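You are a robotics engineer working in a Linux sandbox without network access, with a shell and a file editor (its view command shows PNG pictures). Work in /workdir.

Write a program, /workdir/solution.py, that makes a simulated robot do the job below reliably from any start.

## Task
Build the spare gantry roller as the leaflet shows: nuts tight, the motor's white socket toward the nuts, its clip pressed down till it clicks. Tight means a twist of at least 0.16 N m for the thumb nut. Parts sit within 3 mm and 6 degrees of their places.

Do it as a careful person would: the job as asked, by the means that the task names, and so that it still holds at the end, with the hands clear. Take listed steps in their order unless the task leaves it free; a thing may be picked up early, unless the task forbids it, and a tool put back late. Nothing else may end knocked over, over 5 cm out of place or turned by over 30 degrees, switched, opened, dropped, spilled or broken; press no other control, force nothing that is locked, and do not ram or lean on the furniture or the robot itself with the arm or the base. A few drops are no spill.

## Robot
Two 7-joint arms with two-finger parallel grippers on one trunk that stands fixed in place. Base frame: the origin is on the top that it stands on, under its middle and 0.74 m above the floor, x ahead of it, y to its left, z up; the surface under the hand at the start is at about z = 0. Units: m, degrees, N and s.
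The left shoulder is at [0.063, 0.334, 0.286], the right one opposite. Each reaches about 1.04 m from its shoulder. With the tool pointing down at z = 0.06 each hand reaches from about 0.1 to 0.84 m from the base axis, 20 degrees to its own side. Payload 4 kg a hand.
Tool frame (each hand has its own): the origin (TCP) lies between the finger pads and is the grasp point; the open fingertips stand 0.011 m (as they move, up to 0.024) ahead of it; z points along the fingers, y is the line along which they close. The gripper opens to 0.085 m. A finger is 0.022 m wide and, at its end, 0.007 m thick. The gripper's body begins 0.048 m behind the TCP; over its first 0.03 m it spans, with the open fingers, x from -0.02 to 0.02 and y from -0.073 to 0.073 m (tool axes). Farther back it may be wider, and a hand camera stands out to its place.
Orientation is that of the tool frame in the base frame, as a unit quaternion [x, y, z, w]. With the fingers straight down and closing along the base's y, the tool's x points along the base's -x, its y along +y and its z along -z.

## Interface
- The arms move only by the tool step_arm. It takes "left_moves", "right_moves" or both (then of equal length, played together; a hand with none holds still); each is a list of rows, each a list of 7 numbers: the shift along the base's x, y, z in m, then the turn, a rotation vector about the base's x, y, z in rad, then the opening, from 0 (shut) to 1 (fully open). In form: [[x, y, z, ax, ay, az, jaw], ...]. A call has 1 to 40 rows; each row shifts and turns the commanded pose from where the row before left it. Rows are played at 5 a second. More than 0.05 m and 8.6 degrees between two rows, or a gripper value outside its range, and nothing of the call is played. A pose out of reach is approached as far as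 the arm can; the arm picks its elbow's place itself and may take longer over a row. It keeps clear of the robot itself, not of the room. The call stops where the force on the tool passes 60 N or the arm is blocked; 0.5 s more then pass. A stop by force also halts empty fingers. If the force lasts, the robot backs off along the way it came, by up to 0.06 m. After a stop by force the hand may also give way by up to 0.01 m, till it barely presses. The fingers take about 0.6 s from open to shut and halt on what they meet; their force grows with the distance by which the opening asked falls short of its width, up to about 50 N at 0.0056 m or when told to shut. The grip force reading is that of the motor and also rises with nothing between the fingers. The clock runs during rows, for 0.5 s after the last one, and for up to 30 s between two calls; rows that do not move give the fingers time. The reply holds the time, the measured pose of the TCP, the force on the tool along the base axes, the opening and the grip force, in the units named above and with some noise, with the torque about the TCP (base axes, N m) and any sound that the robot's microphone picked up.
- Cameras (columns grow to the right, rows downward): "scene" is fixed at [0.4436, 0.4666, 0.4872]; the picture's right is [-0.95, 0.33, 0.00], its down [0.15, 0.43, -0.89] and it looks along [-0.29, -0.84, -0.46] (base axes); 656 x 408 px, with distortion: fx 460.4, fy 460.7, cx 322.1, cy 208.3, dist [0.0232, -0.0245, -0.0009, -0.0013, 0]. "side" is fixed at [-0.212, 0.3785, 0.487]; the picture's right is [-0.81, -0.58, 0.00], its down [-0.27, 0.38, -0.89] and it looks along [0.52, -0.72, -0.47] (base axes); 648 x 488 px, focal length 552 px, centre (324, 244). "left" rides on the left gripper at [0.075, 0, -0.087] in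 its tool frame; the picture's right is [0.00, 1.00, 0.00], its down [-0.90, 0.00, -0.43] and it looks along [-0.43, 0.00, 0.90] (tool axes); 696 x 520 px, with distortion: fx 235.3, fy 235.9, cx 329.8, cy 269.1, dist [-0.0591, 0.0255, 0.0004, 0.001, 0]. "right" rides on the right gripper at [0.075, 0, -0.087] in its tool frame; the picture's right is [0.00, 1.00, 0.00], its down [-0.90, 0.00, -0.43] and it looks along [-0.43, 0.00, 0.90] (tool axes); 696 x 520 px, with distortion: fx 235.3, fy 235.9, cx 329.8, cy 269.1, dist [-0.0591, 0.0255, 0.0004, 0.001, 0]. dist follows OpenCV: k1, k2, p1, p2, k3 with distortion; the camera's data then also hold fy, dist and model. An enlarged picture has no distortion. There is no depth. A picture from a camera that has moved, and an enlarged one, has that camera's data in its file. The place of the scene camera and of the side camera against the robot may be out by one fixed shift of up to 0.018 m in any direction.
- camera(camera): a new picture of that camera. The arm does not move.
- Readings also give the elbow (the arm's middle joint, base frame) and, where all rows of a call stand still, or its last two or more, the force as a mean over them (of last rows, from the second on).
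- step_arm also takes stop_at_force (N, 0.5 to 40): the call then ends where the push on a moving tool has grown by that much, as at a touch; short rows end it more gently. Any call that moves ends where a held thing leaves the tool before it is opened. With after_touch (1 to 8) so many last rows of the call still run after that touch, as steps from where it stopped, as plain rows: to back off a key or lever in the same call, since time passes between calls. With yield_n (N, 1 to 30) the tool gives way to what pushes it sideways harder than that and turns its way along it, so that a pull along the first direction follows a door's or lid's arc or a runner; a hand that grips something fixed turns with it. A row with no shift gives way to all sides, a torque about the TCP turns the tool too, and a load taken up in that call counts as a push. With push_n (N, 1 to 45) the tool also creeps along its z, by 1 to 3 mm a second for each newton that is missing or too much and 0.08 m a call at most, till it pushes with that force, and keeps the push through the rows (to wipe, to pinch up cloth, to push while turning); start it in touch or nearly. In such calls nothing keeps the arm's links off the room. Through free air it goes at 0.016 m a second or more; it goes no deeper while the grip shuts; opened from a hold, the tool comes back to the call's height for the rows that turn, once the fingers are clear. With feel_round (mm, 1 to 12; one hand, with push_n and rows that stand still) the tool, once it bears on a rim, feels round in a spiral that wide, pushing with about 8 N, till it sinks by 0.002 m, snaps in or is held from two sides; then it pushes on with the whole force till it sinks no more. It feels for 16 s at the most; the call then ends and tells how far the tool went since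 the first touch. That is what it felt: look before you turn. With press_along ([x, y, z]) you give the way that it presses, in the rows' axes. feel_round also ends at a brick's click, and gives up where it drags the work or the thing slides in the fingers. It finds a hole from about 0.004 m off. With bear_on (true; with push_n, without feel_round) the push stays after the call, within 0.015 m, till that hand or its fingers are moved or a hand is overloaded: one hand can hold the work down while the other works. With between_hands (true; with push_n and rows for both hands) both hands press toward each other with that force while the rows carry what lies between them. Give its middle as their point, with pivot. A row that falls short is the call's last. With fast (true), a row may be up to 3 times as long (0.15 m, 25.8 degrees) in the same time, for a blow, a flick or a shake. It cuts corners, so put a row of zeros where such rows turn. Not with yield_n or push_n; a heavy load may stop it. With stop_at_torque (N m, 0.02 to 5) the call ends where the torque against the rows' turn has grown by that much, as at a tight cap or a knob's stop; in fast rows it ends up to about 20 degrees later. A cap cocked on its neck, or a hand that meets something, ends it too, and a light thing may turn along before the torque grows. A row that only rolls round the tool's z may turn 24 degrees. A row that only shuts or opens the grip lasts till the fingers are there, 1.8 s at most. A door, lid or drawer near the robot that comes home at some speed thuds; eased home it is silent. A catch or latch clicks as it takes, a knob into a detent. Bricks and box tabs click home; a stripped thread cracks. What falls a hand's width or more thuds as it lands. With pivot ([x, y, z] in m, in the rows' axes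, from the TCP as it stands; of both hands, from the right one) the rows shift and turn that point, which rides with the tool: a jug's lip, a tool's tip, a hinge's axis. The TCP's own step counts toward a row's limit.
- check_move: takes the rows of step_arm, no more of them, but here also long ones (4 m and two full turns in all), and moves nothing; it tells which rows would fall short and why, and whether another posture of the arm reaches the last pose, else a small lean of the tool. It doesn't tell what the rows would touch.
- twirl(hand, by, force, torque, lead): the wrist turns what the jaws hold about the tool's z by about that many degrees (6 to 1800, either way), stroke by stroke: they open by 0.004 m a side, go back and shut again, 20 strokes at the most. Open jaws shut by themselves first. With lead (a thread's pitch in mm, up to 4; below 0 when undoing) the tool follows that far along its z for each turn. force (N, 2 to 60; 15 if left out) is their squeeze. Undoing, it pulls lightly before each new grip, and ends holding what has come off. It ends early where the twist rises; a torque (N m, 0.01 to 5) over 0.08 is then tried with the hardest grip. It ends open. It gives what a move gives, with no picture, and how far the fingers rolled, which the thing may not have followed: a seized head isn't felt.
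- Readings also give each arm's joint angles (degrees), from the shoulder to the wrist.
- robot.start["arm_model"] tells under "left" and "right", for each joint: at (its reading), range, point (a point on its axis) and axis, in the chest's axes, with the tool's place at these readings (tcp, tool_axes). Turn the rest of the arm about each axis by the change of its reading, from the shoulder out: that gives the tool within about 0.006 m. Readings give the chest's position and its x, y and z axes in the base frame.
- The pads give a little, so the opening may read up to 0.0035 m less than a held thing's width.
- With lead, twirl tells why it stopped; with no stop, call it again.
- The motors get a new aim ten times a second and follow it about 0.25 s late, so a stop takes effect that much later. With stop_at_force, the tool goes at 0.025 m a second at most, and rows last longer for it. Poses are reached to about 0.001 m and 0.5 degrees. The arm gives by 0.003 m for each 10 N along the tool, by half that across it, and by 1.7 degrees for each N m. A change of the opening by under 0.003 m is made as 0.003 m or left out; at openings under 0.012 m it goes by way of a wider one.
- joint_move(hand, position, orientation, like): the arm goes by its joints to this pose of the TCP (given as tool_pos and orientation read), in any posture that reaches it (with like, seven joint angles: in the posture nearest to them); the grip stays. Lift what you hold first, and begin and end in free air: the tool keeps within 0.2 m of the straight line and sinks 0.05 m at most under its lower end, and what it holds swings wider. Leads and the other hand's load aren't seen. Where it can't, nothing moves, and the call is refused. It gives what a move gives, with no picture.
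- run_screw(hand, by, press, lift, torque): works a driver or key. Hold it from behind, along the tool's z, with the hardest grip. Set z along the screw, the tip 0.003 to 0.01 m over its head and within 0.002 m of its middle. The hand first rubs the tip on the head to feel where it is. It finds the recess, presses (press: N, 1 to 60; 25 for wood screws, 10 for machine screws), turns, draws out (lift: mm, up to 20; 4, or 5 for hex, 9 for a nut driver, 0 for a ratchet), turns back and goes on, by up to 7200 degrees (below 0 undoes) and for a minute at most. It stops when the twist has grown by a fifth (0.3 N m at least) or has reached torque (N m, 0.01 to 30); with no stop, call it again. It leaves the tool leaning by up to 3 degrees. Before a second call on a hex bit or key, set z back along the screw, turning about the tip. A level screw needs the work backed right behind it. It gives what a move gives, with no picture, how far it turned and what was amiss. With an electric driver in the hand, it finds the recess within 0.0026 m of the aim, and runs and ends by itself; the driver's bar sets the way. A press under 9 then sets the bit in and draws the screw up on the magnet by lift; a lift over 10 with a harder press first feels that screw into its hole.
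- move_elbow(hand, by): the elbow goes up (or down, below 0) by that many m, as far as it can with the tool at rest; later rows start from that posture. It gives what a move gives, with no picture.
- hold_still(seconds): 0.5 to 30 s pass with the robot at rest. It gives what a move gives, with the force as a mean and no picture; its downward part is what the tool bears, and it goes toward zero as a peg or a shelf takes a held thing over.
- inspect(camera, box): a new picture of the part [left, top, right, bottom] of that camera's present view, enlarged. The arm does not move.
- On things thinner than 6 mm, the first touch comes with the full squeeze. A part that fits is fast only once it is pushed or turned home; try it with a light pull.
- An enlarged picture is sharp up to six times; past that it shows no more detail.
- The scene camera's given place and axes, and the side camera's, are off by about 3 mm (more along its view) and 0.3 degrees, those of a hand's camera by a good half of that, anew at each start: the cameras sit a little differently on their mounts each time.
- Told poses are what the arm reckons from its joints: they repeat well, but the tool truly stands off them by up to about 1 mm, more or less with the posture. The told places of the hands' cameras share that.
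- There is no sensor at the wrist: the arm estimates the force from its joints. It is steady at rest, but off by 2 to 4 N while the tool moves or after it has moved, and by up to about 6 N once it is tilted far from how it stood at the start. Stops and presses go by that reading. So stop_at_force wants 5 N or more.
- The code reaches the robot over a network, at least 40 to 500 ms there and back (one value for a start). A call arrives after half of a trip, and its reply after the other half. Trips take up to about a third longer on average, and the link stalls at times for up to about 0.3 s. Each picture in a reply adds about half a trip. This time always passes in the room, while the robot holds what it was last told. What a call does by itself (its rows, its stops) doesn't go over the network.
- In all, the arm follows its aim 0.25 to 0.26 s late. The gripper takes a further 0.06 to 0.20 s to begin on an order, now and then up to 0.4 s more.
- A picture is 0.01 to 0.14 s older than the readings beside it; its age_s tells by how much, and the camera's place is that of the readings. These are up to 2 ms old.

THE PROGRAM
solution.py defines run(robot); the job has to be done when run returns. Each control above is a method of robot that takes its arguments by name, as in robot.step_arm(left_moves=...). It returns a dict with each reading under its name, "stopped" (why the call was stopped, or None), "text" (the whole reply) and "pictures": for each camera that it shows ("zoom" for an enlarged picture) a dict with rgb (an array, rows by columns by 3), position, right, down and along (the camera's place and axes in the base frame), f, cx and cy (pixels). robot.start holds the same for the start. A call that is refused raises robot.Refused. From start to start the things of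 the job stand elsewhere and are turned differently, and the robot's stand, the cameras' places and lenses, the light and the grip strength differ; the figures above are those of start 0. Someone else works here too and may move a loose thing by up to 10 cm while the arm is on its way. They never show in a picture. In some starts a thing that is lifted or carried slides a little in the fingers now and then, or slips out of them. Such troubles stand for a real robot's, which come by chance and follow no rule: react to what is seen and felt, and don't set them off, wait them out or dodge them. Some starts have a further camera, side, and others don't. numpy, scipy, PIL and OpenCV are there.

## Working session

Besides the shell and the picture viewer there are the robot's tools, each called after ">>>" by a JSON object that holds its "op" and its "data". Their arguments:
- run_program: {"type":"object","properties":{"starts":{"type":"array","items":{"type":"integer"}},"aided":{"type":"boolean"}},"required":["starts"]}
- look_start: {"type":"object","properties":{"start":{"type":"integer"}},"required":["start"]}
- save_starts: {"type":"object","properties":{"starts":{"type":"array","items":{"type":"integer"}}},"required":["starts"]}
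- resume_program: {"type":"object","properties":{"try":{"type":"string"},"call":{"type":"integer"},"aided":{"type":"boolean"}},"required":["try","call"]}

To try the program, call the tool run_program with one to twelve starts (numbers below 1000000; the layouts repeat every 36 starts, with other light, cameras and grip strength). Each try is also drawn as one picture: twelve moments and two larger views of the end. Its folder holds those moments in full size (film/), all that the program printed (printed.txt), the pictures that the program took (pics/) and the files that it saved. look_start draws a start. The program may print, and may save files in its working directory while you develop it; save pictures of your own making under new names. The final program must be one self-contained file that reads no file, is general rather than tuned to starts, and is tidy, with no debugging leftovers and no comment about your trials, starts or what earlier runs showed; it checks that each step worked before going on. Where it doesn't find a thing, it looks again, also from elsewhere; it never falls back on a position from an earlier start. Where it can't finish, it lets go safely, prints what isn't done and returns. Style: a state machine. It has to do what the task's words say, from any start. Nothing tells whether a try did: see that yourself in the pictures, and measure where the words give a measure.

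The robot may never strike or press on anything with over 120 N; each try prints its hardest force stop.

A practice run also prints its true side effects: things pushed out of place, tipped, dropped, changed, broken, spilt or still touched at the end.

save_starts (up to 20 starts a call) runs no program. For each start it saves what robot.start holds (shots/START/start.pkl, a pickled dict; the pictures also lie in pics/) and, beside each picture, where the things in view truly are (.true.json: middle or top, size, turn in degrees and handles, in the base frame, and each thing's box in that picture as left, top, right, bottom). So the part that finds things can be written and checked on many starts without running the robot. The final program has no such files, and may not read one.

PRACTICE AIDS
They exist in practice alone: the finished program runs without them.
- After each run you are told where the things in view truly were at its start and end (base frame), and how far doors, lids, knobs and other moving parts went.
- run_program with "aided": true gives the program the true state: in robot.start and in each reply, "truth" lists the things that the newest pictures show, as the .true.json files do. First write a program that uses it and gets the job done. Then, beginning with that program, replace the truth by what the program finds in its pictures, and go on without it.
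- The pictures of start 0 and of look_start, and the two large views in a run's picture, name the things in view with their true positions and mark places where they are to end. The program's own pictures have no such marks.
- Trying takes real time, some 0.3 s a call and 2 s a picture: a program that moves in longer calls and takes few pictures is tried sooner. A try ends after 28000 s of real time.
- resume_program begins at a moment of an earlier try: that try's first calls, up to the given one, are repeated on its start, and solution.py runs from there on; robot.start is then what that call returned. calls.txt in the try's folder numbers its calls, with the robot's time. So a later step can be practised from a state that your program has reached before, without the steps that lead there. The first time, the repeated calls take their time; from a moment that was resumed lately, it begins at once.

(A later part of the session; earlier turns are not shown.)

```bash
cd /workdir && cat src/g_grips.py && sed -n 1,221p src/e_planning.py
```

```text
# ---------------------------------------------------------------- grips and the leaflet's steps

@dataclass(eq=False)
class Grip:
    pose: np.ndarray    # the tool in the part's frame
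    width: float
    opening: float      # the gap on the way in and out
    pitch: float
    cost: float
    drop: float         # how far over its seat a ring is let go, where the fingers reach below it


def grip(width, tips, yaw=0, pitch=0, cost=0.0, spare=12, drop=0):
    """The fingertips' middle is at tips (mm); the tool leans by pitch about the closing line."""
    pose = turn("z", yaw) @ shift(*np.array(tips) * MM) @ turn("y", pitch) @ POINT_DOWN @ shift(z=-fingertip(width * MM))
    return Grip(pose, width * MM, (width + spare) * MM, pitch, cost, drop * MM)


def leaning_grips(width, lowest, yaws=(0,), pitches=(0, 15, 30, 45), spare=12):
    """Grips that bring the fingers' lowest corner down to one height, close to the part's axis."""
    grips = []
    for yaw, pitch in itertools.product(yaws, sorted({*pitches, *(-pitch for pitch in pitches)})):
        sine, cosine = np.sin(pitch * DEG), np.cos(pitch * DEG)
        x = np.sign(pitch) * (np.interp(abs(pitch), (15, 45), (5, 1.5)) - 11 * abs(cosine))
        grips.append(grip(width, (x, 0, lowest + np.sign(cosine) * 11 * abs(sine)), yaw, pitch, spare=spare))
    return grips


def rolled_ring_grips(radius, half_height):
    """Grips at 45 degrees for a ring that lies on its side."""
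    x = min(radius - 9.3, 4)
    z = x - half_height + 0.5
    return [grip(2 * radius, (-side * x, 0, z), 0, side * 45, 10, drop=max(9.5 - half_height - z, 0)) for side in (1, -1)]


GRIPS = {
    SPACER: leaning_grips(16, -3.3) + rolled_ring_grips(8, 3.5),
    IDLER: leaning_grips(18, -4.5) + rolled_ring_grips(9, 6),
    WHEEL: leaning_grips(34, -5.5) + rolled_ring_grips(17, 7),
    NUT: [grip(28, (0, 0, 4))] + leaning_grips(28, -5, pitches=(15, 30, 45)) + leaning_grips(28, 7, pitches=(135,)),
    PLATE: leaning_grips(8, 2, (0, 180), spare=16),
    MOTOR: [grip(41.8, (0, 0, 21 if abs(pitch) < 90 else 27), yaw, pitch, spare=20)
            for yaw in (0, 180) for pitch in (0, 15, -15, 30, -30, 45, -45, 90, -90, 135, -135)]
    + [grip(41.8, (np.sign(pitch) * 10, 0, 20), yaw, pitch, 5, 24) for yaw in (90, 270) for pitch in (45, -45)],
    CLIP: [grip(49.3, (0, 0, 38), 0, pitch, spare=14) for pitch in (0, 45, -45)]
    + [grip(49.3, (-np.sign(pitch) * depth, 0, 36), 0, pitch, spare=14) for pitch, depth in ((90, 6), (-90, 6), (65, 3), (-65, 3))],
}


def seats(places, height):
    return [shift(x * MM, y * MM, height * MM) for x, y in places]


STEPS = [
    (IDLER, seats(PINS, 37)),
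    (SPACER, seats(BOLTS, 21)),
    (WHEEL, seats(BOLTS, 33)),
    (SPACER, seats(BOLTS, 45)),
    (PLATE, seats([(0, 0)], PLATE_TOP)),
    (NUT, seats(BOLTS, PLATE_TOP + 9)),
    (MOTOR, seats([(SEAT_X, 0)], PLATE_TOP)),
    (CLIP, seats([(SEAT_X, 0)], PLATE_TOP)),
]


def twins(shape, pose):
    """The poses in which the part looks and works just the same."""
    if shape in ROUND and is_upright(pose):
        return [pose @ turn("z", yaw) for yaw in range(0, 360, 15)]
    turned = [pose, pose @ turn("z", 180)] if shape in (*ROUND, CLIP) else [pose]
    return turned + [twin @ ON_HEAD for twin in turned if shape in (WHEEL, IDLER, SPACER)]


def lowest_point(shape, pose):
    return min(solid.corners[:, 2].min() for solid in shape.placed(pose))


def lean_of(tool):
    return np.arccos(np.clip(-tool[2, 2], -1, 1)) / DEG


@dataclass
class Plan:
    part: Part
    hand: Hand
    grip: Grip
    pick: Reach
    place: Reach
    cost: float
    to_seat: bool


class Tactics:
    """Works out which hand takes a part in which grip, so that it can also be set down.

    One of these serves for one decision, since it remembers what it has worked out.
    """

    def __init__(self, planner, hand_costs):
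        self.room, self.planner, self.hand_costs = planner.room, planner, hand_costs
        self.known_tools, self.known_reaches = {}, {}

    def tools(self, part, pose, hold, rise, slanting):
        """(cost, tool, hover) for each way that the fingers can get at the part in this pose."""
        clearance = self.room.gauge(part)
        balls = np.vstack([gripper(round(gap / MM))[1][::2] for gap in (hold.opening, hold.width)] + [WRIST_BALLS])
        found = []
        for tool in (twin @ hold.pose for twin in twins(part.shape, pose)):
            if lean_of(tool) < STEEPEST:
                hovers = [(0, shift(z=rise) @ tool)] + [(2, tool @ shift(z=-rise))] * bool(slanting and lean_of(tool) > 8)
                cost, hover = min(((extra + self.planner.hand_cost(clearance, tool, hover, balls), hover)
                                   for extra, hover in hovers), key=lambda option: option[0])
                cost += sum(15 for failed in part.tried if (abs(step_between(failed, tool)) < leeway(15, 15, 12, 25)).all())
                found.append((cost, tool, hover))
        return [option for option in found if np.isfinite(option[0])]

    def reaches(self, hand, part, pose, hold, picking):
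        """The ways in which a hand can take the part from a pose, or bring it there."""
        on_jig = norm((pose - self.room.jig)[:2, 3]) < 0.09
        key = (part, pose.tobytes(), hold, picking)
        if key not in self.known_tools:
            top = max([BOLT_TIP * MM] + [solid.corners[:, 2].max() for solid in self.room.seated_things()])
            if on_jig and not picking:
                pose = shift(z=hold.drop) @ pose
            rise = top + 0.02 - lowest_point(part.shape, pose) if on_jig else 0.075
            self.known_tools[key] = self.tools(part, pose, hold, rise, not on_jig)
        if (hand, key) not in self.known_reaches:
            found = [self.planner.reach(hand, self.room.gauge(part), tool, hover, cost) for cost, tool, hover in self.known_tools[key]]
            self.known_reaches[hand, key] = [reach for reach in found if reach]
        return self.known_reaches[hand, key]

    def transfer(self, part, start, goal, grips, to_seat):
        """The cheapest plan that takes the part from start (None: it is in the hand) to goal, or None."""
        ranked = []
        for hold in grips:
            leans = [min(lean_of(twin @ hold.pose) for twin in twins(part.shape, pose)) for pose in (start, goal) if pose is not None]
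            if max(leans) < STEEPEST:
                ranked += [(hold.cost + 0.15 * sum(leans) + cost, hand, hold) for hand, cost in self.hand_costs.items()]
        best, bound = None, np.inf
        for base, hand, hold in sorted(ranked, key=lambda option: option[0]):
            if base > bound:
                break
            picks = [Reach(hand.pose, hand.pose, hand.joints, 0)] if start is None else self.reaches(hand, part, start, hold, True)
            for pick, place in itertools.product(picks, self.reaches(hand, part, goal, hold, False) if picks else ()):
                moving = 0.6 * travel_time(hand.joints, pick.joints) + 0.6 * travel_time(pick.joints, place.joints)
                cost = base + pick.cost + place.cost + moving
                if best is None or cost < best.cost:
                    best, bound = Plan(part, hand, hold, pick, place, cost, to_seat), cost - min(place.cost, 10) - 3
        return best

    def direct(self, part, start, seat):
        """A nut goes to its bolt only in the upright grip, in which it can be turned."""
        return self.transfer(part, start, seat, GRIPS[part.shape][:1 if part.shape is NUT else None], True)

    def free_spots(self, part):
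        """A few bare places on the bench, near the jig and near the part."""
        cells = carry(self.room.jig, grid((-0.12, -0.36), (0.16, 0.3), 0.02)).reshape(-1, 3)
        free = self.room.gauge(part, cap=0.09)(cells[:, None] + (0, 0, 0.008), np.zeros(1))
        costs = norm(cells - part.pose[:3, 3]) + norm(cells - self.room.jig[:3, 3]) - 12 * free
        costs[free < norm(part.shape.rims[:, :2]).max() + 0.015] = np.inf
        spots = []
        while len(spots) < 3 and np.isfinite(costs.min()):
            spots.append(cells[costs.argmin()])
            costs[norm(cells - spots[-1]) < 0.12] = np.inf
        return spots

    def detour(self, part, start, seat, grips):
        """A plan that puts the part down where it is easier to take to its seat, or None."""
        shape, stations = part.shape, []
        rests = RESTS[shape] + [rest for rest in FALLEN[shape] if part.pose[2, 2] < -0.5 < rest[2, 2]]
        for spot, rest in itertools.product(self.free_spots(part), rests):
            for yaw in headings(shape, rest, 45):
                pose = shift(*spot) @ turn("z", yaw) @ rest
                onward = self.direct(part, pose, seat)
                if onward or rest[2, 2] > part.pose[2, 2] + 0.5:
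                    stations.append((onward.cost if onward else 80, pose))
        plans = []
        for cost, pose in sorted(stations, key=lambda station: station[0]):
            plan = self.transfer(part, start, pose, grips, False)
            if plan:
                plan.cost += cost + 15
                plans.append(plan)
            if len(plans) == 4:
                break
        return min(plans, key=lambda plan: plan.cost, default=None)

    def choose(self, parts, seat):
        """The plan for the first of the parts that is easy to take, else the best there is, or None."""
        plans = []
        for part in parts:
            plans += filter(None, [self.direct(part, part.pose, seat)])
            if plans and plans[-1].cost - plans[-1].place.cost < 12:
                break
        if min((plan.cost for plan in plans), default=np.inf) > 55:
            plans += filter(None, (self.detour(part, part.pose, seat, GRIPS[part.shape]) for part in parts[:3]))
        return min(plans, key=lambda plan: plan.cost, default=None)


# ---------------------------------------------------------------- the room and the ways through it

MAST = [prism(circle(53, count=12), 0, 42), prism(circle(47, count=12), 42, 88), box(-112, 73, -28, 28, 85, 115),
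        Solid(np.vstack([raised(rectangle(-10, 28, -16, 16), 110), raised(rectangle(-230, -180, -16, 16), 900)]) * MM)]
ARM_BASES = [solid for y in (330, -330) for solid in (
    prism(circle(47, 60, y, 12), 0, 235), prism(circle(64, 60, y, 12), 235, 338), box(2, 30, y - 25, y + 25, 0, 100))]
NEXT_WORKPLACE = box(170, 600, 560, 1300, 0, 300)
STEEPEST = 52    # degrees that the tool may lean from upright


@dataclass(eq=False)
class Part:
    shape: Shape
    pose: np.ndarray
    score: float = 1.0
    seated: bool = False
    tried: list = field(default_factory=list)    # poses of the tool that have failed with it

    def solids(self):
        return self.shape.placed(self.pose)


class Room:
    """What the arms must keep clear of."""

    def __init__(self):
        self.jig = None
        self.furniture, self.walls, self.parts = [], [], []
        self.clutter = None

    def tall_things(self):
        return MAST + ARM_BASES + self.furniture

    def seated_things(self):
        return [solid for part in self.parts if part.seated for solid in part.solids()]

    def small_things(self, without=None):
        solids = [] if self.jig is None else JIG.placed(self.jig)
        return solids + [solid for part in self.parts if part is not without for solid in part.solids()]

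    def gauge(self, without=None, extra=(), cap=0.04):
        """A function that gives the least clearance in each row of a set of balls."""
        tall, small = self.tall_things() + self.walls + list(extra), self.small_things(without)

        def clearance(centres, radii):
            points, sizes = centres.reshape(-1, 3), np.broadcast_to(radii, centres.shape[:-1]).ravel()
            free = distance_to(tall, points, cap + radii.max()) - sizes - 0.003
            low = np.flatnonzero(points[:, 2] - sizes < 0.125 + cap)
            if len(low):
                reach = cap + sizes[low].max()
                near = distance_to(small, points[low], reach)
                if self.clutter is not None:
                    near = np.minimum(near, self.clutter.query(points[low], distance_upper_bound=reach)[0] - 0.002)
                free[low] = np.minimum(free[low], near - sizes[low])
            return np.minimum(free, cap).reshape(centres.shape[:-1]).min(-1)

        return clearance


@dataclass
class Reach:
    """A way to bring the tool to a pose: by the joints to the hover, then straight on."""
    tool: np.ndarray
    hover: np.ndarray
    joints: np.ndarray
    cost: float


def travel_time(start, end):
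    return abs(np.asarray(end) - start).max(-1) / 20 + abs(np.asarray(end) - start).sum(-1) / 200


def outline_balls(shape, pose):
    points = np.vstack([shape.rims[::3, :3], *(solid.corners[::2] for solid in shape.solids)])
    return raised(carry(pose, points), 0)


class Planner:
    """Chooses postures and routes, and keeps the idle arm out of the way. Costs are in seconds."""

    def __init__(self, room, hands):
        self.room, self.hands = room, hands
        self.dice = np.random.default_rng(0)
        self.working = hands[1]

    def other(self, hand):
        return next(other for other in self.hands if other is not hand)

    def change_cost(self, hand):
        return 6 * (hand is not self.working) + 10 * (not hand.calibrated)

    def hand_cost(self, clearance, tool, hover, balls):
        """The cost of the tool's straight way from the hover; infinite where it would touch."""
        way = hover[:3, 3] - tool[:3, 3]
        centres = carry(tool, balls[:, :3])
        if (centres[:, 2] - balls[:, 3] * 1.1).min() < 0.5 * MM:
            return np.inf
        free = clearance(centres + np.array([0, 0.15, 0.35, 0.65, 1])[:, None, None] * way, balls[:, 3]).min()
        return np.inf if free < 0.7 * MM else 6 * max(0.0, 1 - free / 0.012) + 25 * max(0.0, 1 - free / 0.004) ** 2

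    def reach(self, hand, clearance, tool, hover, cost=0.0):
        """The arm's best posture for a straight way between hover and tool, or None."""
        arm = hand.arm
        low, swivel = arm.postures(tool)
        if not len(low):
            return None
        high, reached = arm.solve(low, hover)
        slack = np.minimum(arm.slack(low), arm.slack(high))
        free = clearance(*arm.balls(np.vstack([low, high]), WRIST_BALLS[3:7])).reshape(2, -1).min(0)
        costs = swivel / 25 + np.maximum(0, 14 - slack) ** 2 / 12 + 12 * (1 - free / 0.04) ** 2
        costs[~reached | (slack < 1.5) | (free < 0.002)] = np.inf
        best = (costs + 0.3 * travel_time(hand.joints, high)).argmin()
        return Reach(tool, hover, high[best], cost + costs[best]) if np.isfinite(costs[best]) else None

    def passable(self, hand, clearance, balls, start, end):
        """Whether the joints' straight way is one the robot takes, and clear of everything."""
        places = hand.arm.chain(np.linspace(start, end, 12))[0][:, 7]
        line = unit(places[-1] - places[0])
        along = np.clip((places - places[0]) @ line, 0, norm(places[-1] - places[0]))
        if norm(places - places[0] - np.outer(along, line)).max() > 0.18:
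            return False
        if places[:, 2].min() < places[[0, -1], 2].min() - 0.04:
            return False
        count = int(max(norm(np.diff(places, axis=0)).sum() / 0.012, abs(end - start).max() / 6)) + 3
        centres, radii = hand.arm.balls(np.linspace(start, end, count), balls)
        free = np.minimum(clearance(centres, radii), (centres[..., 2] - radii).min(1))
        steps = np.arange(count)
        wanted = np.minimum(free[0] + 0.002 * steps, free[-1] + 0.002 * steps[::-1]) - 0.002
        return bool((free >= np.minimum(wanted, 0.012)).all())

    def route(self, hand, goal, clearance, balls, roundabout=False):
        """Postures that lead from the present one to the goal, or None."""
        arm, start = hand.arm, hand.joints

        def passable(a, b):
            return self.passable(hand, clearance, balls, a, b)

        def lifted(joints, rise):
            above, reached = arm.solve(joints[None], shift(z=rise) @ arm.tool_pose(joints))
            return [above[0]] if reached[0] and arm.slack(above[0]) > 2 else []

        if not roundabout and passable(start, goal):
            return [goal]
        outward, inward = [[start]], [[goal]]
        for rise in (0.04, 0.1, 0.18):
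            outward += [[start, via] for via in lifted(start, rise) if passable(start, via)]
            inward += [[via, goal] for via in lifted(goal, rise) if passable(via, goal)]
            for out, back in sorted(itertools.product(outward, inward), key=lambda pair: len(pair[0] + pair[1])):
                if not roundabout and len(out + back) > 2 and passable(out[-1], back[0]):
                    return out[1:] + back
        vias = (start + goal) / 2 + self.dice.normal(size=(600, 7)) * self.dice.uniform(5, 35, (600, 1))
        vias = vias[arm.slack(vias) > 4]
        vias = vias[(arm.chain(vias)[0][:, 7, 2] > 0.15) & (clearance(*arm.balls(vias, balls[::4])) > 0.025)]
        for via in vias[np.argsort(travel_time(start, vias) + travel_time(goal, vias))][:60]:
            out = next((out for out in outward if passable(out[-1], via)), None)
            back = out and next((back for back in inward if passable(via, back[0])), None)
            if back:
                return out[1:] + [via] + back
        return None

    def follow(self, hand, route, last_pose=None):
        for joints in route[:-1]:
            hand.swing(hand.arm.tool_pose(joints), joints)
        hand.swing(hand.arm.tool_pose(route[-1]) if last_pose is None else last_pose, route[-1])

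    def make_way(self, idle, busy, postures, margin):
        """Parks the idle arm where the busy one, in all those postures, stays a margin off."""
        centres, radii = busy.arm.balls(postures, gripper(85)[1][::12])
        swept = cKDTree(centres.reshape(-1, 3))
        balls = gripper(85)[1]

        def room_left(joints):
            own, sizes = idle.arm.balls(joints, balls[::12])
            return (swept.query(own[:, 1:])[0] - sizes[1:]).min(1) - radii.max()

        if room_left(idle.joints)[0] > margin:
            return
        spread = self.dice.uniform(0.3, 1.3, (1500, 1)) * (45, 35, 20, 30, 15, 20, 0)
        spots = idle.joints + self.dice.normal(size=(1500, 7)) * spread
        places = idle.arm.chain(spots)[0]
        spots = spots[(idle.arm.slack(spots) > 12) & (places[:, 3:, 2].min(1) > 0.3) & (places[:, 3:, 0].min(1) > -0.1)]
        spots = spots[self.room.gauge(cap=0.06)(*idle.arm.balls(spots, balls[::12])) > 0.04]
        costs = travel_time(idle.joints, spots) - 60 * np.minimum(room_left(spots), margin + 0.12)
        clearance = self.room.gauge(extra=busy.arm.solids(busy.joints))
        for spot in spots[np.argsort(costs)][:8]:
            route = self.route(idle, spot, clearance, balls)
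            if route:
                self.follow(idle, route)
                return

    def back_away(self, hand, clearance, balls):
        """A short straight move into the freest space above the hand."""
        ways = 0.07 * STAR[STAR[:, 2] > 0.1]
        centres = carry(hand.order, balls[:, :3])
        free = np.array([clearance(centres + share * ways[:, None], balls[:, 3]) for share in (0.15, 0.4, 0.7, 1)])
        merit = np.where(free.min(0) > 0, free.sum(0) + 0.1 * ways[:, 2], -1)
        if merit.max() > 0:
            hand.move((shift(*ways[merit.argmax()]) @ hand.order, 0.02))

    def travel(self, hand, reach, load=None, in_hand=None, later=()):
        """Brings the hand to the reach's hover; load is the part that it holds, at in_hand."""
        balls = gripper(round(hand.gap / MM))[1]
        if load is not None:
            balls = np.vstack([balls, outline_balls(load.shape, in_hand)])
        idle = self.other(hand)
        low = hand.arm.solve(reach.joints[None], reach.tool)[0]
        stops = [hand.joints, reach.joints, low[0], *later]
        postures = np.vstack([np.linspace(a, b, 8) for a, b in zip(stops, stops[1:])])
        for attempt in range(3):
            with contextlib.suppress(Refusal):
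                self.make_way(idle, hand, postures, (0.02, 0.07, 0.12)[attempt])
            clearance = self.room.gauge(load, idle.arm.solids(idle.joints))
            route = self.route(hand, reach.joints, clearance, balls, roundabout=attempt == 2)
            with contextlib.suppress(Refusal):
                if route:
                    return self.follow(hand, route, reach.hover)
            if hand.pose[2, 3] < 0.25:
                self.back_away(hand, clearance, balls)
        raise Trouble(f"no clear route for the {hand.name} arm")
```

```bash
cd /workdir && cat dev/hooks.py dev/show.sh dev/replay.py dev/x1.py; ls runs; ls runs/013_start3 | head -50
```

```text
# DEV HOOKS
import pickle as _pk, time as _tm, traceback as _tb
np.set_printoptions(precision=4, suppress=True, linewidth=200)
_LOG = []
def say(*a):
    if not _LOG: _LOG.append(open('log.txt', 'w'))
    print(*a, file=_LOG[0], flush=True)
def xyy(T): return (T[:3,3]*1000).round(1).tolist()+[round(float(np.degrees(np.arctan2(T[1,0],T[0,0]))),1),round(float(np.degrees(np.arccos(np.clip(T[2,2],-1,1)))),1)]
_N = [0, None]
_call = Link.call
def call(self, control, **k):
    cpu = _tm.process_time() - (_N[1] or _tm.process_time())
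    try: r = _call(self, control, **k)
    except Trouble as e:
        say('REFUSED', e, k.get('position'), np.round(k.get('like', 0))); _N[1] = _tm.process_time(); raise
    _N[0] += 1; R = self.readings
    h = k.get('hand') or k.get('camera') or ('left' if 'left_moves' in k else 'right' if 'right_moves' in k else None)
    line = '#%d t%.1f cpu%.1f %s %s' % (_N[0], R['time_s'], cpu, control, h or '')
    if control not in ('camera', 'inspect', 'hold_still'):
        rows = k.get(h + '_moves')
        line += ' ' + str({a: b for a, b in k.items() if a not in ('hand', 'position', 'orientation', 'like', h + '_moves')} or '')
        if rows: line += ' %drows d%s jaw%.1f' % (len(rows), (np.array(rows)[:, :3].sum(0) * 1000).round(1), rows[-1][6] * 85.3)
        line += ' -> %s F%s gap%.1f gf%.0f q%s' % ((np.array(R[h + '_tool_pos']) * 1000).round(1), R[h + '_force'], R[h + '_finger_gap'] * 1000, R[h + '_grasp_force'], np.round(R[h + '_joint angles']).astype(int))
        if 'like' in k: line += ' off%.0f' % abs(np.array(k['like']) - R[h + '_joint angles']).max()
    extra = [l for l in r['text'].split('\n') if l.strip() and not l.startswith(('time_s', 'left_', 'right_', 'chest', 'stopped')) and (control == 'twirl' or 'joints allow' not in l)]
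    if control not in ('camera', 'inspect'): line += ' | ' + ' / '.join(extra) if extra else ''
    if control == 'step_arm' and r.get('stopped'): line += ' T%s' % R[h + '_wrist_torque']
    if r.get('stopped'): line += ' STOP:' + (str(r['stopped'])[:19] + ' touch' if 'as much as was asked' in r['stopped'] and control == 'step_arm' else str(r['stopped']))
    say(line); _N[1] = _tm.process_time()
    return r
Link.call = call
_V = {}
_pic = Hand.picture
def picture(self, window=None, blockers=()):
    v = _pic(self, window, blockers); v.number = _N[0]
    _V[v.number] = dict(hand=self.name, mount=self.mount, bench=v.bench, tool=self.pose, gap=self.gap, blockers=[b.corners for b in blockers],
                        joints=self.joints, zoom=window is not None, parts=[(p.shape.name, p.pose, p.seated) for p in _JOB[0].room.parts], jig=_JOB[0].room.jig)
    return v
Hand.picture = picture
_FITS = []
_fit = fit
def fit(views, shape, guess, slack, reaches, blockers=()):
    f = _fit(views, shape, guess, slack, reaches, blockers)
    _FITS.append(([getattr(v, 'number', 0) for v in views], shape.name, guess, f.pose, f.support, f.colour, f.seen))
    return f
_JOB = []
_init = Job.__init__
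def init(self, robot):
    _JOB.append(self); _init(self, robot)
Job.__init__ = init
_CHECKPOINTS = ('choose', 'aim', 'tighten', 'press', 'seek', 'relocate')
def _named():
    d = {('shape', x.name): x for x in (JIG, BOARD, BASE, LEAFLET, *STOCK)}
    d.update({('grip', sh.name, i): g for sh in GRIPS for i, g in enumerate(GRIPS[sh])})
    d.update({('class', k): v for k, v in globals().items() if isinstance(v, type) and v.__module__ == Job.__module__})
    return d
def _save(job, state):
    import io, zlib
    ids = {id(v): k for k, v in _named().items()}; ids[id(job.link.robot)] = ('robot',)
    ids.update({id(v): ('none',) for v in job.lookout.overviews})
    ids.update({id(h.first_view.rgb): ('none',) for h in job.hands}); ids.update({id(h.first_view._tones): ('dict',) for h in job.hands})
    if 'pictures' in job.link.readings: ids[id(job.link.readings['pictures'])] = ('dict',)
    class P(_pk.Pickler):
        def persistent_id(self, o): return ids.get(id(o))
        def reducer_override(self, o):
            if type(o).__name__ == 'method': return (str, (o.__name__,))
            return NotImplemented
    b = io.BytesIO()
    try: P(b).dump((job, state, _N[0]))
    except Exception as e: say('no checkpoint', e); return
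    open('cp_%d_%s.z' % (_N[0], state), 'wb').write(zlib.compress(b.getvalue()))
def _load(blob, robot):
    import io, zlib
    named = _named()
    class U(_pk.Unpickler):
        def persistent_load(self, k): return {'robot': robot, 'none': None, 'dict': {}}[k[0]] if len(k) == 1 else named[k]
    job, state, n = U(io.BytesIO(zlib.decompress(blob))).load()
    job.lookout.overviews = []; _JOB.append(job); _N[0] = n
    job.link.readings.update(robot.start)
    return job, state
_U = [1e3, 1e3, 1e3, 57.3, 57.3, 57.3]
def _d(a, b): return (step_between(a, b) * _U).round(1)
def _f(f): return 'sup%.2f col%.2f seen%.2f' % (f.support, f.colour, f.seen)
def _wrap(cls, name):
    f = getattr(cls, name)
    def g(self, *a, **k):
        if cls is Job:
            say('==', name)
            if name in _CHECKPOINTS: _save(self, name)
        before = a[1].pose if name == 'locate' else None
        try: r = f(self, *a, **k)
        except Trouble as e:
            if cls is Job: say('TROUBLE in', name, ':', e)
            raise
        if name == 'calibrate': say('mount', _d(np.eye(4), a[0].mount), 'jig', xyy(self.room.jig))
        if name in ('choose', 'recover') and self.plan and r in (self.approach, self.bring):
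            p = self.plan; say('plan', p.part.shape.name, xyy(p.part.pose), p.hand.name, 'pitch', p.grip.pitch, 'cost %.1f pick %.1f place %.1f' % (p.cost, p.pick.cost, p.place.cost), p.pick.joints.round(), p.place.joints.round(), '' if p.to_seat else 'ASIDE %s' % xyy(p.place.tool @ inverse(p.grip.pose)))
        if name == 'locate': say('locate', a[1].shape.name, xyy(r.pose), _d(before, r.pose), _f(r))
        if name == 'in_fingers': say('held', a[1].name, _d(a[2], r.pose), _f(r), 'loose sup%.2f' % _FITS[-1][4])
 
        if name == 'jig_from': say('seat', _d(self.room.jig, r), 'sup%.2f seen%.2f' % (_FITS[-1][4], _FITS[-1][6]))
        if name == 'on_seat':
            b = max([x for x in _FITS[-4:] if x[0] == _FITS[-1][0]], key=lambda x: x[4]); say('on_seat', a[1].shape.name, r, _d(a[2], b[3]), np.round(b[4:], 2))
        if name == 'insert': say('inserted', _d(self.goal @ inverse(self.in_hand), self.hand.pose), 'entry %.1f' % (self.entry() * 1e3))
        if name in ('survey', 'seek'):
            say('parts', '; '.join('%s %d,%d,%d/%d %.2f' % (p.shape.name, *xyy(p.pose)[:3], xyy(p.pose)[4], p.score) for p in self.room.parts if not p.seated))
        return r
    g.__name__ = name
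    setattr(cls, name, g)
for _n in 'orient survey seek choose approach pick bring aim insert tighten release press verify recover finish give_up'.split():
    if hasattr(Job, _n): _wrap(Job, _n)
for _n in 'calibrate locate in_fingers jig_from on_seat'.split(): _wrap(Lookout, _n)
_run = run
def run(robot):
    try: _run(robot)
    except Exception:
        say(_tb.format_exc()); print('CRASH', _tb.format_exc()[-150:])
    finally:
        j = _JOB[0]
        _pk.dump(dict(views=_V, fits=_FITS, jig=j.room.jig, furniture=[s.corners for s in j.room.furniture], walls=[s.corners for s in j.room.walls],
                      clutter=None if j.room.clutter is None else j.room.clutter.data, parts=[(p.shape.name, p.pose, p.score, p.seated) for p in j.room.parts]), open('dump.pkl', 'wb'))
#!/bin/bash
# dev/show.sh RUN [from-pattern]: compact log
f=$(ls -d /workdir/runs/$1* | tail -1)/log.txt
awk -v pat="${2:-.}" '$0~pat{p=1} p' $f | grep -v '^#.*\(inspect\|camera\|hold_still\)' | grep -v '^==' | sed -e 's/ cpu[0-9.-]*//' -e 's/step_arm //' -e "s/'//g" -e 's/ q\[[^]]*\]//' -e 's/stop_at_force/saf/' -e 's/; the commanded pose is now the measured one//' -e 's/  */ /g' | cut -c1-${W:-240}
from lib import *
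import json, os
SH={s.name:s for s in (JIG,BOARD,BASE,LEAFLET,*STOCK)}
class Run:
    def __init__(s,name):
        s.dir=sorted(glob.glob(f'/workdir/runs/{name}*'))[0]; s.d=pickle.load(open(s.dir+'/dump.pkl','rb')); s.start=int(s.dir.split('start')[-1].split('_')[0])
        files=[f for f in sorted(glob.glob(s.dir+'/pics/*.png'),key=lambda f:int(os.path.basename(f).split('_')[0])) if not os.path.basename(f).startswith('000')]
        s.files=dict(zip(sorted(s.d['views']),files[-len(s.d['views']):]))
    def view(s,n):
        m=s.d['views'][n]; f=s.files[n]; p=json.load(open(f[:-4]+'.json')); p['rgb']=cv2.imread(f)[...,::-1].copy()
        v=View(p,m['mount'],m['bench'],[x.moved(m['tool']) for x in gripper(round(m['gap']/MM))[0]]+[Solid(c) for c in m['blockers']]); v.meta=m; v.number=n; return v
    def room(s,n=None):
        r=Room(); r.jig=s.d['jig']; r.furniture=[Solid(c) for c in s.d['furniture']]; r.walls=[Solid(c) for c in s.d['walls']]
        r.clutter=None if s.d['clutter'] is None else cKDTree(s.d['clutter'])
        r.parts=[Part(SH[a],b,c,d) for a,b,c,d in s.d['parts']] if n is None else [Part(SH[a],b,1,d) for a,b,d in s.d['views'][n]['parts']]
        return r
    def last_fit(s,n): 
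        f=[f for f in s.d['fits'] if n in f[0]]; return f[-1] if f else None
    def show(s,ns,out='view/a.png',cols=4,w=490):
        ims=[]
        for n in ns:
            f=s.last_fit(n); ims.append(over(s.view(n),[(SH[f[1]],f[3])] if f else []))
        sheet(ims,out,cols,w=w,labels=list(ns))
if __name__=='__main__':
    r=Run(sys.argv[1]); ns=[int(a) for a in sys.argv[2:]] or sorted(r.files); r.show(ns,cols=min(len(ns),3 if len(ns)<10 else 5),w=660 if len(ns)<10 else 396)
def _go(job, state):
    job.aim(); hand = job.hand; shape = job.plan.part.shape
    tool, entry = job.goal @ inverse(job.in_hand), job.entry()
    at = lambda dx, dy, rise: shift(dx * MM, dy * MM) @ shift(*rise * job.upward) @ tool
    say('tool x', tool[:3, 0], 'aim at entry', xyy(at(0, 0, entry)))
    hand.move((at(0, 0, entry + 0.01), 0.005)); good = []
    for dx, dy in [(0,0),(-0.7,0),(-1.4,0),(-2.1,0),(0.7,0),(0,0.7),(0,-0.7),(-0.7,0.7),(-0.7,-0.7),(-1.4,0.7),(-1.4,-0.7),(0,1.4),(0,-1.4),(-0.7,1.4),(-0.7,-1.4),(0.7,0.7),(0.7,-0.7),(1.4,0),(0,0)]:
        hand.move((at(dx, dy, entry + 0.01), 0.005))
        t = hand.feel((at(dx, dy, entry + 0.002), 0.005), (at(dx, dy, entry - 0.004), 0.002))
        say('PROBE', dx, dy, t, _d(at(0, 0, entry), hand.pose)[:3], hand.reading('force'))
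        if not t: good.append((dx, dy))
        hand.move((shift(z=0.012) @ hand.order, 0.005))
    dx, dy = np.mean(good, 0) if good else (0, 0)
    hand.move((at(dx, dy, entry + 0.01), 0.005))
    t = hand.feel((at(dx, dy, entry + 0.002), 0.005), (at(dx, dy, entry - 0.004), 0.002), (at(dx, dy, entry - 0.02), 0.005))
    hand.settle()
    held = job.lookout.in_fingers(hand, shape, job.in_hand).pose
    jig = job.lookout.jig_from(hand, shape.placed(hand.pose @ held))
    say('HELD IN JIG', xyy(inverse(jig) @ hand.pose @ held))
003_start7
004_start7
005_start7
006_start15
007_start15
008_start15
009_start15
010_start15
011_start3
011_start5
012_start3
013_start3
014_start3
calls.txt
cp_129_aim.z
cp_136_choose.z
cp_143_aim.z
cp_149_choose.z
cp_155_aim.z
cp_162_choose.z
cp_162_seek.z
cp_176_choose.z
cp_178_choose.z
cp_185_aim.z
cp_191_choose.z
cp_191_seek.z
cp_200_choose.z
cp_200_seek.z
cp_215_choose.z
cp_215_seek.z
cp_224_choose.z
cp_224_seek.z
cp_227_choose.z
cp_227_seek.z
cp_230_choose.z
cp_230_seek.z
cp_242_choose.z
cp_242_seek.z
cp_255_choose.z
cp_258_choose.z
cp_258_seek.z
cp_272_choose.z
cp_272_seek.z
cp_275_choose.z
cp_275_seek.z
cp_286_choose.z
dump.pkl
film
film.png
log.txt
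pics
printed.txt
solution.py
```

```bash
cd /workdir && grep -n "on_seat\|inserted\|^held\|^seat" runs/013_start3/log.txt; python dev/replay.py 013 149 162 191 && echo ok
```

```text
3:held wheel [ 1.8  0.9  0.5  0.5  0.2 -0.1] sup0.74 col0.98 seen0.97 loose sup0.74
5:seat [-0.9  0.8  0.8  0.7 -0.3 -0. ] sup0.82 seen0.86
9:inserted [-1.1  1.7 -0.7 -0.4  0.4  0.2] entry 39.2
15:on_seat wheel True [-0.6  0.9  1.   0.3  0.1  0. ] [0.74 0.99 0.81]
31:held spacer [-1.2  0.9  0.3  0.2  0.2  0. ] sup0.75 col0.33 seen0.75 loose sup0.77
33:seat [-0.5 -0.4 -0.5  0.6  0.  -0.4] sup0.78 seen0.70
36:inserted [-1.1  0.3  0.6 -0.2 -0.1  0.1] entry 25.8
42:on_seat spacer True [ 0.5 -1.   0.8  0.1 -0.7 -0. ] [0.82 0.85 0.76]
57:held spacer [-0.6  0.8  0.1  0.1  0.1  0. ] sup0.72 col0.33 seen0.81 loose sup0.72
59:seat [-0.4 -0.1  0.3  0.7 -0.  -0.7] sup0.68 seen0.66
63:inserted [-2.4 -1.4  1.1  1.3 -1.2 -0.1] entry 25.9
69:on_seat spacer False [ 0.1 -0.6 -0.4  0.2 -0.3  0. ] [0.23 0.95 0.56]
111:held spacer [-0.1  0.8 -0.7 -0.  -0.4  0. ] sup0.76 col0.88 seen0.83 loose sup0.77
113:seat [-1.3  1.5  1.9  0.6 -0.7 -0.2] sup0.67 seen0.86
116:inserted [-0.2 -0.5 10.3  0.1 -0.   0.1] entry 24.3
122:on_seat spacer False [-0.2 -0.9  0.8 -0.4 -0.3  0. ] [0.36 0.72 0.77]
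ok
```

```bash
cd /workdir && cat src/b_shapes.py
```

```text
# ---------------------------------------------------------------- drawings of the parts

GREY, BLUE, ORANGE, DARK, WOOD, TABLE = range(6)
UP, DOWN, OUT, IN = (0, 1), (0, -1), (1, 0), (-1, 0)


class Shape:
    """A thing as a camera sees it: edges, coloured patches and convex solids.

    An edge sample lies between two faces. It counts in full where just one of
    them is turned to the camera, and by its crease weight where both are.
    """

    def __init__(self, name, pitch):
        self.name, self.pitch = name, pitch
        self.rims = np.zeros((0, 13))
        self.patches = np.zeros((0, 7))
        self.barrels, self.solids = [], []

    def _add(self, points, tangents, face, other_face, crease):
        columns = [np.broadcast_to(c, points.shape) for c in (points * MM, tangents, face, other_face)]
        self.rims = np.vstack([self.rims, np.c_[np.hstack(columns), np.full(len(points), crease)]])

    def line(self, start, end, face, other_face=None, crease=1.0):
        start, end = np.array(start, float), np.array(end, float)
        count = max(2, int(norm(end - start) / self.pitch))
        points = start + np.outer((np.arange(count) + 0.5) / count, end - start)
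        self._add(points, unit(end - start), face, face if other_face is None else other_face, crease)

    def loop(self, outline, z, face, other_face=None, crease=1.0):
        """A closed edge at height z; the faces' normals are (outward, upward) pairs."""
        sides = np.roll(outline, -1, 0) - outline
        walked = np.r_[0, np.cumsum(norm(sides))]
        count = max(10, int(walked[-1] / self.pitch))
        at = (np.arange(count) + 0.5) * walked[-1] / count
        side = np.searchsorted(walked, at) - 1
        along = unit(sides)[side]
        points = outline[side] + along * (at - walked[side])[:, None]
        faces = [raised(along[:, ::-1] * (out, -out), up) for out, up in (face, other_face or face)]
        self._add(raised(points, z), raised(along, 0), *faces, crease)

    def block(self, outline, z0, z1, top=0.5, bottom=0.5, uprights=None):
        """A prism; top, bottom and uprights are crease weights, None for no such edges."""
        self.solids.append(prism(outline[::max(1, len(outline) // 16)], z0, z1))
        for z, face, crease in ((z1, UP, top), (z0, DOWN, bottom)):
            if crease is not None:
                self.loop(outline, z, face, OUT, crease)
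        if uprights is not None:
            outward = raised(unit(np.roll(outline, -1, 0) - outline)[:, ::-1] * (1, -1), 0)
            for corner, before, after in zip(outline, np.roll(outward, 1, 0), outward):
                self.line((*corner, z0), (*corner, z1), before, after, uprights)

    def barrel(self, radius, z0, z1, x=0.0, y=0.0):
        """A cylinder's two flanks, which wander with the viewpoint."""
        heights = np.linspace(z0, z1, max(3, int((z1 - z0) / self.pitch))) * MM
        self.barrels.append((np.array([x, y]) * MM, radius * MM, heights))

    def paint(self, colour, points, face):
        points = np.asarray(points, float) * MM
        self.patches = np.vstack([self.patches, np.c_[points, np.broadcast_to(face, points.shape),
                                                     np.full(len(points), colour)]])

    def placed(self, pose):
        return [solid.moved(pose) for solid in self.solids]

    def edges(self, pose, eye, blockers=()):
        """Points, tangents and weights of the edges that the eye sees, in the shape's frame."""
        own_eye = carry(inverse(pose), eye)
        sights = unit(own_eye - self.rims[:, :3])
        facing = sum(((self.rims[:, k:k + 3] * sights).sum(1) > 0.05).astype(int) for k in (6, 9))
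        rows = [np.c_[self.rims[:, :6], np.choose(facing, [0.0, 1.0, self.rims[:, 12]])]]
        for middle, radius, heights in self.barrels:
            offset = own_eye[:2] - middle
            if norm(offset) > 0.15 * norm(own_eye):
                bearing, spread = np.arctan2(offset[1], offset[0]), np.arccos(radius / norm(offset))
                for angle in (bearing - spread, bearing + spread):
                    x, y = middle + radius * np.array([np.cos(angle), np.sin(angle)])
                    rows.append([(x, y, z, 0, 0, 1, 1) for z in heights])
        rows = np.vstack(rows)
        rows = rows[rows[:, 6] > 0]
        rows = rows[self._in_sight(rows[:, :3], pose, eye, blockers)]
        return rows[:, :3], rows[:, 3:6], rows[:, 6]

    def colours(self, pose, eye, blockers=()):
        sights = unit(carry(inverse(pose), eye) - self.patches[:, :3])
        rows = self.patches[(self.patches[:, 3:6] * sights).sum(1) > 0.3]
        rows = rows[self._in_sight(rows[:, :3], pose, eye, blockers)]
        return rows[:, :3], rows[:, 6].astype(int)

    def _in_sight(self, points, pose, eye, blockers):
        free = ~hidden(points, carry(inverse(pose), eye), self.solids, 0.9 * MM)
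        return free & ~hidden(carry(pose, points), eye, blockers, -0.3 * MM)


BOLTS = ((0, 42), (0, -42), (-51.5, 0))
PINS = ((26.27, 14), (26.27, -14))
BOLT_TIP, PIN_TIP = 65.6, 49.8
SEAT_X, PLATE_TOP = 47.4, 58.8


def draw_board(shape):
    """Origin on the bench between the two side bolts, x toward the motor's end."""
    shape.block(rounded(rectangle(-81.7, 86.3, -85, 85), [12.2] * 4), 0, 12, top=0.7, bottom=0.2)
    shape.paint(WOOD, [(x, y, 12) for x in (-65, -35, 0, 35, 70) for y in (-73, 73)], (0, 0, 1))
    shape.paint(WOOD, [(x, y, 12) for x in (-65, 72) for y in (-47, 47)], (0, 0, 1))
    return shape


def draw_base(shape):
    """The black plate with the bolts and pins, which lies on the board with a little play."""
    corners = [(73.87, -28.14), (73.87, 28.14), (-2.64, 62.34), (-79.08, 0), (-2.64, -62.34)]
    shape.block(rounded(corners, [6.8, 6.8, 18.06, 17.5, 18.06]), 11.6, 14.9, top=0)
    for x, y in BOLTS:
        shape.solids.append(prism(circle(4, x, y, 8), 15, BOLT_TIP))
        shape.loop(circle(3, x, y), BOLT_TIP, UP)
        shape.barrel(4, 48, 63, x, y)
    for x, y in PINS:
        shape.solids += [prism(circle(5, x, y, 8), 15, 30), prism(circle(2.4, x, y, 8), 30, PIN_TIP)]
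        shape.barrel(2.4, 42, 48, x, y)
    shape.paint(DARK, [(x, y, 15) for x in (-25, 0, 45, 62) for y in (-20, 0, 20)], (0, 0, 1))
    return shape


def draw_leaflet():
    """Origin in the middle of the lower edge; only the foot's edges and colours are drawn."""
    leaflet = Shape("leaflet", 5)
    slope = np.array([0.5, 0, 0.866])
    ends = np.array([(0, 210, 1), (0, -210, 1)])
    leaflet.line(*ends, (0, 0, 1))
    for end in ends:
        leaflet.line(end, end + 50 * slope, (0, 0, 1))
    leaflet.solids.append(Solid(np.vstack([ends, ends + 318 * slope, ends + (190, 0, 0)]) * MM))
    leaflet.paint(GREY, [(7, y, 12) for y in np.linspace(-200, 200, 15)], (0, 0, 1))
    leaflet.paint(TABLE, [(-10, y, 0) for y in np.linspace(-200, 200, 11)], (0, 0, 1))
    leaflet.paint(TABLE, [(x, y, 0) for x in (0, 5) for y in (-222, 222)], (0, 0, 1))
    return leaflet


def draw_both_ends(shape, half_height, rims, patches):
    """Rims as (radius, depth, face, other face, crease) and patches as (colour, radius)."""
    for side in (1, -1):
        for radius, depth, face, other, crease in rims:
            shape.loop(circle(radius), side * (half_height - depth),
                       (face[0], side * face[1]), (other[0], side * other[1]), crease)
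        for colour, radius in patches:
            shape.paint(colour, raised(circle(radius, count=10), side * half_height), (0, 0, side))


BEVEL, COUNTERSINK = (0.7, 0.7), (-0.7, 0.7)


def draw_spacer():
    spacer = Shape("spacer", 1.2)
    spacer.solids.append(prism(circle(8, count=12), -5, 5))
    draw_both_ends(spacer, 5, [(8.01, 0.73, BEVEL, OUT, 0.4), (7.3, 0, UP, BEVEL, 0.3),
                               (4.83, 0, UP, COUNTERSINK, 0.4), (4.1, 0.73, COUNTERSINK, IN, 0.8)], [(GREY, 6.2)])
    spacer.barrel(8, -3.5, 3.5)
    for face in raised(circle(1, count=8), 0):
        spacer.paint(GREY, [8 * face], face)
    return spacer


def draw_idler():
    idler = Shape("idler", 1.2)
    idler.solids += [prism(circle(radius, count=12), z0, z1) for radius, z0, z1 in ((9, 4, 6), (6.5, -6, 6), (9, -6, -4))]
    draw_both_ends(idler, 6, [(9.02, 0, UP, OUT, 0.7), (9.02, 1.2, DOWN, OUT, 0.4), (4.68, 0, UP, UP, 0.6),
                              (4.07, 0, UP, UP, 0.6), (2.5, 0, UP, IN, 1.5)], [(GREY, 7), (GREY, 3.4)])
    return idler


def draw_wheel():
    wheel = Shape("wheel", 2)
    wheel.solids += [prism(circle(radius, count=16), z0, z1)
                     for radius, z0, z1 in ((17, 4.5, 7), (13, -7, 7), (17, -7, -4.5))]
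    draw_both_ends(wheel, 7, [(17, 0.81, BEVEL, OUT, 0.3), (16.35, 0, UP, BEVEL, 0.2), (10.5, 0, UP, UP, 1),
                              (9.25, 0.64, UP, UP, 1), (5.97, 0.47, UP, UP, 0.7)], [(ORANGE, 13), (ORANGE, 15), (DARK, 7.5)])
    for face in raised(circle(1, count=8), 0):
        wheel.paint(ORANGE, [14 * face], face)
    return wheel


def draw_nut():
    """The knob with its ten lobes is at +z, the narrow boss at -z."""
    nut = Shape("nut", 1.2)
    nut.solids += [prism(circle(14, count=16), -3.2, 8.5), prism(circle(9, count=12), -9, -3.2)]
    lobes = circle(13.5 - 0.72 * np.cos(np.arange(120) * np.pi / 6), count=120)
    nut.loop(lobes, 8, UP, OUT, 0.1)
    nut.loop(lobes, -3.7, DOWN, OUT, 0.1)
    nut.loop(circle(9), -9, DOWN, OUT, 0.2)
    draw_both_ends(nut, 9, [(7, 0, UP, UP, 1), (4.45, 0, UP, COUNTERSINK, 1)], [(ORANGE, 5.7)])
    nut.paint(BLUE, raised(circle(10, count=12), 9), (0, 0, 1))
    nut.paint(BLUE, raised(circle(11.5, count=12), -3.7), (0, 0, -1))
    for face in raised(circle(1, count=8), 0):
        nut.paint(BLUE, [13.5 * face + (0, 0, 2)], face)
    return nut


def draw_plate():
    """Origin on the top face, between the side holes; axes as on the jig."""
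    plate = Shape("plate", 3)
    corners = [(73.5, -28), (73.5, 28), (-2.6, 61.7), (-78, 0), (-2.6, -61.7)]
    plate.block(rounded(corners, [6, 6, 17.3, 17, 17.3]), -8.8, 0, top=0.4, bottom=0.4)
    for x, y in BOLTS:
        plate.loop(circle(4.3, x, y), 0, UP, UP, 1.5)
    plate.loop(circle(11.6, SEAT_X, 0), 0, UP, UP, 0.7)
    plate.loop(rectangle(SEAT_X - 24.65, SEAT_X + 24.65, -28.5, 28.5), 9.2, UP, OUT, 0.6)
    for side in (1, -1):
        near, far = sorted(SEAT_X + side * np.array([21.5, 24.65]))
        plate.solids.append(box(near, far, -28.5, 28.5, -2, 9.2))
        plate.solids.append(box(SEAT_X - 24.65, SEAT_X + 24.65, *sorted((side * 25.2, side * 28.5)), -2, 9.2))
        plate.line((SEAT_X + side * 21.5, -20, 9.2), (SEAT_X + side * 21.5, 20, 9.2), (0, 0, 1), crease=0.6)
        plate.line((SEAT_X - 9, side * 25.2, 9.2), (SEAT_X + 9, side * 25.2, 9.2), (0, 0, 1), crease=0.6)
    plate.solids.append(box(-28, 15, -4, 4, -2, 12))
    plate.paint(GREY, [(x, side * y, 0) for side in (1, -1) for x, y in
                       ((-62, 2), (-42, 14), (-25, 28), (-20, 14), (0, 16), (-10, 44), (0, 30), (13, 44), (30, 38))], (0, 0, 1))
    return plate


def draw_motor():
    """Origin in the middle of the front face, z toward the back, the socket on the -x side."""
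    motor = Shape("motor", 2.5)
    motor.block(octagon(20.9, 2.7), 0, 9, top=None, bottom=0.1, uprights=0)
    motor.block(octagon(20.5, 5), 9, 38, top=None, bottom=None, uprights=0)
    motor.block(octagon(20.9, 2.7), 38, 48, top=0.1, bottom=None, uprights=0)
    motor.solids += [prism(circle(7.9, count=10), -28, 0), box(-26.9, -20, -8, 8, 36, 46)]
    motor.barrel(7.9, -24, -11)
    for x, y in itertools.product((15.5, -15.5), repeat=2):
        motor.loop(circle(2.8, x, y), 48, UP)
    motor.loop(rectangle(5, 17.5, -11.5, 11.5), 48, UP)
    for y in (-8, 8):
        motor.line((-26.9, y, 37), (-26.9, y, 45), (-1, 0, 0), (0, np.sign(y), 0), 0.4)
        motor.line((-26, y, 46), (-21.5, y, 46), (0, 0, 1), (0, np.sign(y), 0), 0.4)
    for z, face in ((36, -1), (46, 1)):
        motor.line((-26.9, -7, z), (-26.9, 7, z), (-1, 0, 0), (0, 0, face), 0.4)
    motor.paint(GREY, [(-24, y, 46) for y in (-5, 0, 5)] + [(16, y, 48) for y in (-9, 0, 9)], (0, 0, 1))
    motor.paint(DARK, [(x, y, 48) for x in (-15, -7, 0) for y in (-9, 9)], (0, 0, 1))
    motor.paint(GREY, [(-26.9, y, z) for y in (-7, 0, 7) for z in (36.7, 45.3)], (-1, 0, 0))
    for face, across in zip(raised(circle(1, count=4), 0), raised(np.roll(circle(1, count=4), 1, 0), 0)):
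        motor.paint(DARK, [20.6 * face + k * across + (0, 0, z) for k in (-12, 12) for z in (5, 24, 43)], face)
        motor.paint(GREY, [7 * face + (0, 0, -14)], face)
    for y in (-8, 8):
        motor.paint(GREY, [(-24, y, z) for z in (38, 41, 44)], (0, np.sign(y), 0))
    return motor


def draw_clip():
    """Origin between the tips of the legs, z toward the bridge, y from leg to leg."""
    clip = Shape("clip", 2)
    outer, inner, top, under, half = 24.65, 21.75, 52.2, 48.3, 9.9
    clip.solids += [box(-half, half, inner, outer, 0, top), box(-half, half, -outer, -inner, 0, top),
                    box(-half, half, -outer, outer, under, top)]
    for x, side in itertools.product((1, -1), repeat=2):
        flank = (x, 0, 0)
        clip.line((x * half, side * outer, 3), (x * half, side * outer, top - 3), flank, (0, side, 0), 0.4)
        clip.line((x * half, side * inner, 3), (x * half, side * inner, under - 8), flank, (0, -side, 0), 0.4)
        clip.line((x * half, side, top), (x * half, side * (outer - 3), top), flank, (0, 0, 1), 0.4)
        clip.line((x * half, 0, under), (x * half, side * 11, under), flank, (0, 0, -1), 0.4)
        clip.paint(BLUE, [(x * half, side * 23.2, z) for z in (6, 18, 30, 42)] + [(x * half, side * 10, 50.2)], flank)
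        clip.paint(BLUE, [(x * 5, side * outer, z) for z in (10, 40)], (0, side, 0))
        clip.paint(BLUE, [(x * 5, side * inner, z) for z in (10, 30)], (0, -side, 0))
        clip.paint(BLUE, [(x * 5, side * y, top) for y in (6, 18)], (0, 0, 1))
        clip.line((x, side * outer, top - 0.6), (x * 9, side * outer, top - 0.6), (0, side, 0), (0, 0, 1), 0.2)
        clip.line((x, side * 23.2, 0), (x * 9, side * 23.2, 0), (0, side, 0.1), (0, -side, 0.1))
    return clip


BOARD, BASE = draw_board(Shape("board", 4)), draw_base(Shape("base", 3))
JIG, LEAFLET = draw_base(draw_board(Shape("jig", 4))), draw_leaflet()
SPACER, IDLER, WHEEL, NUT = draw_spacer(), draw_idler(), draw_wheel(), draw_nut()
PLATE, MOTOR, CLIP = draw_plate(), draw_motor(), draw_clip()
```

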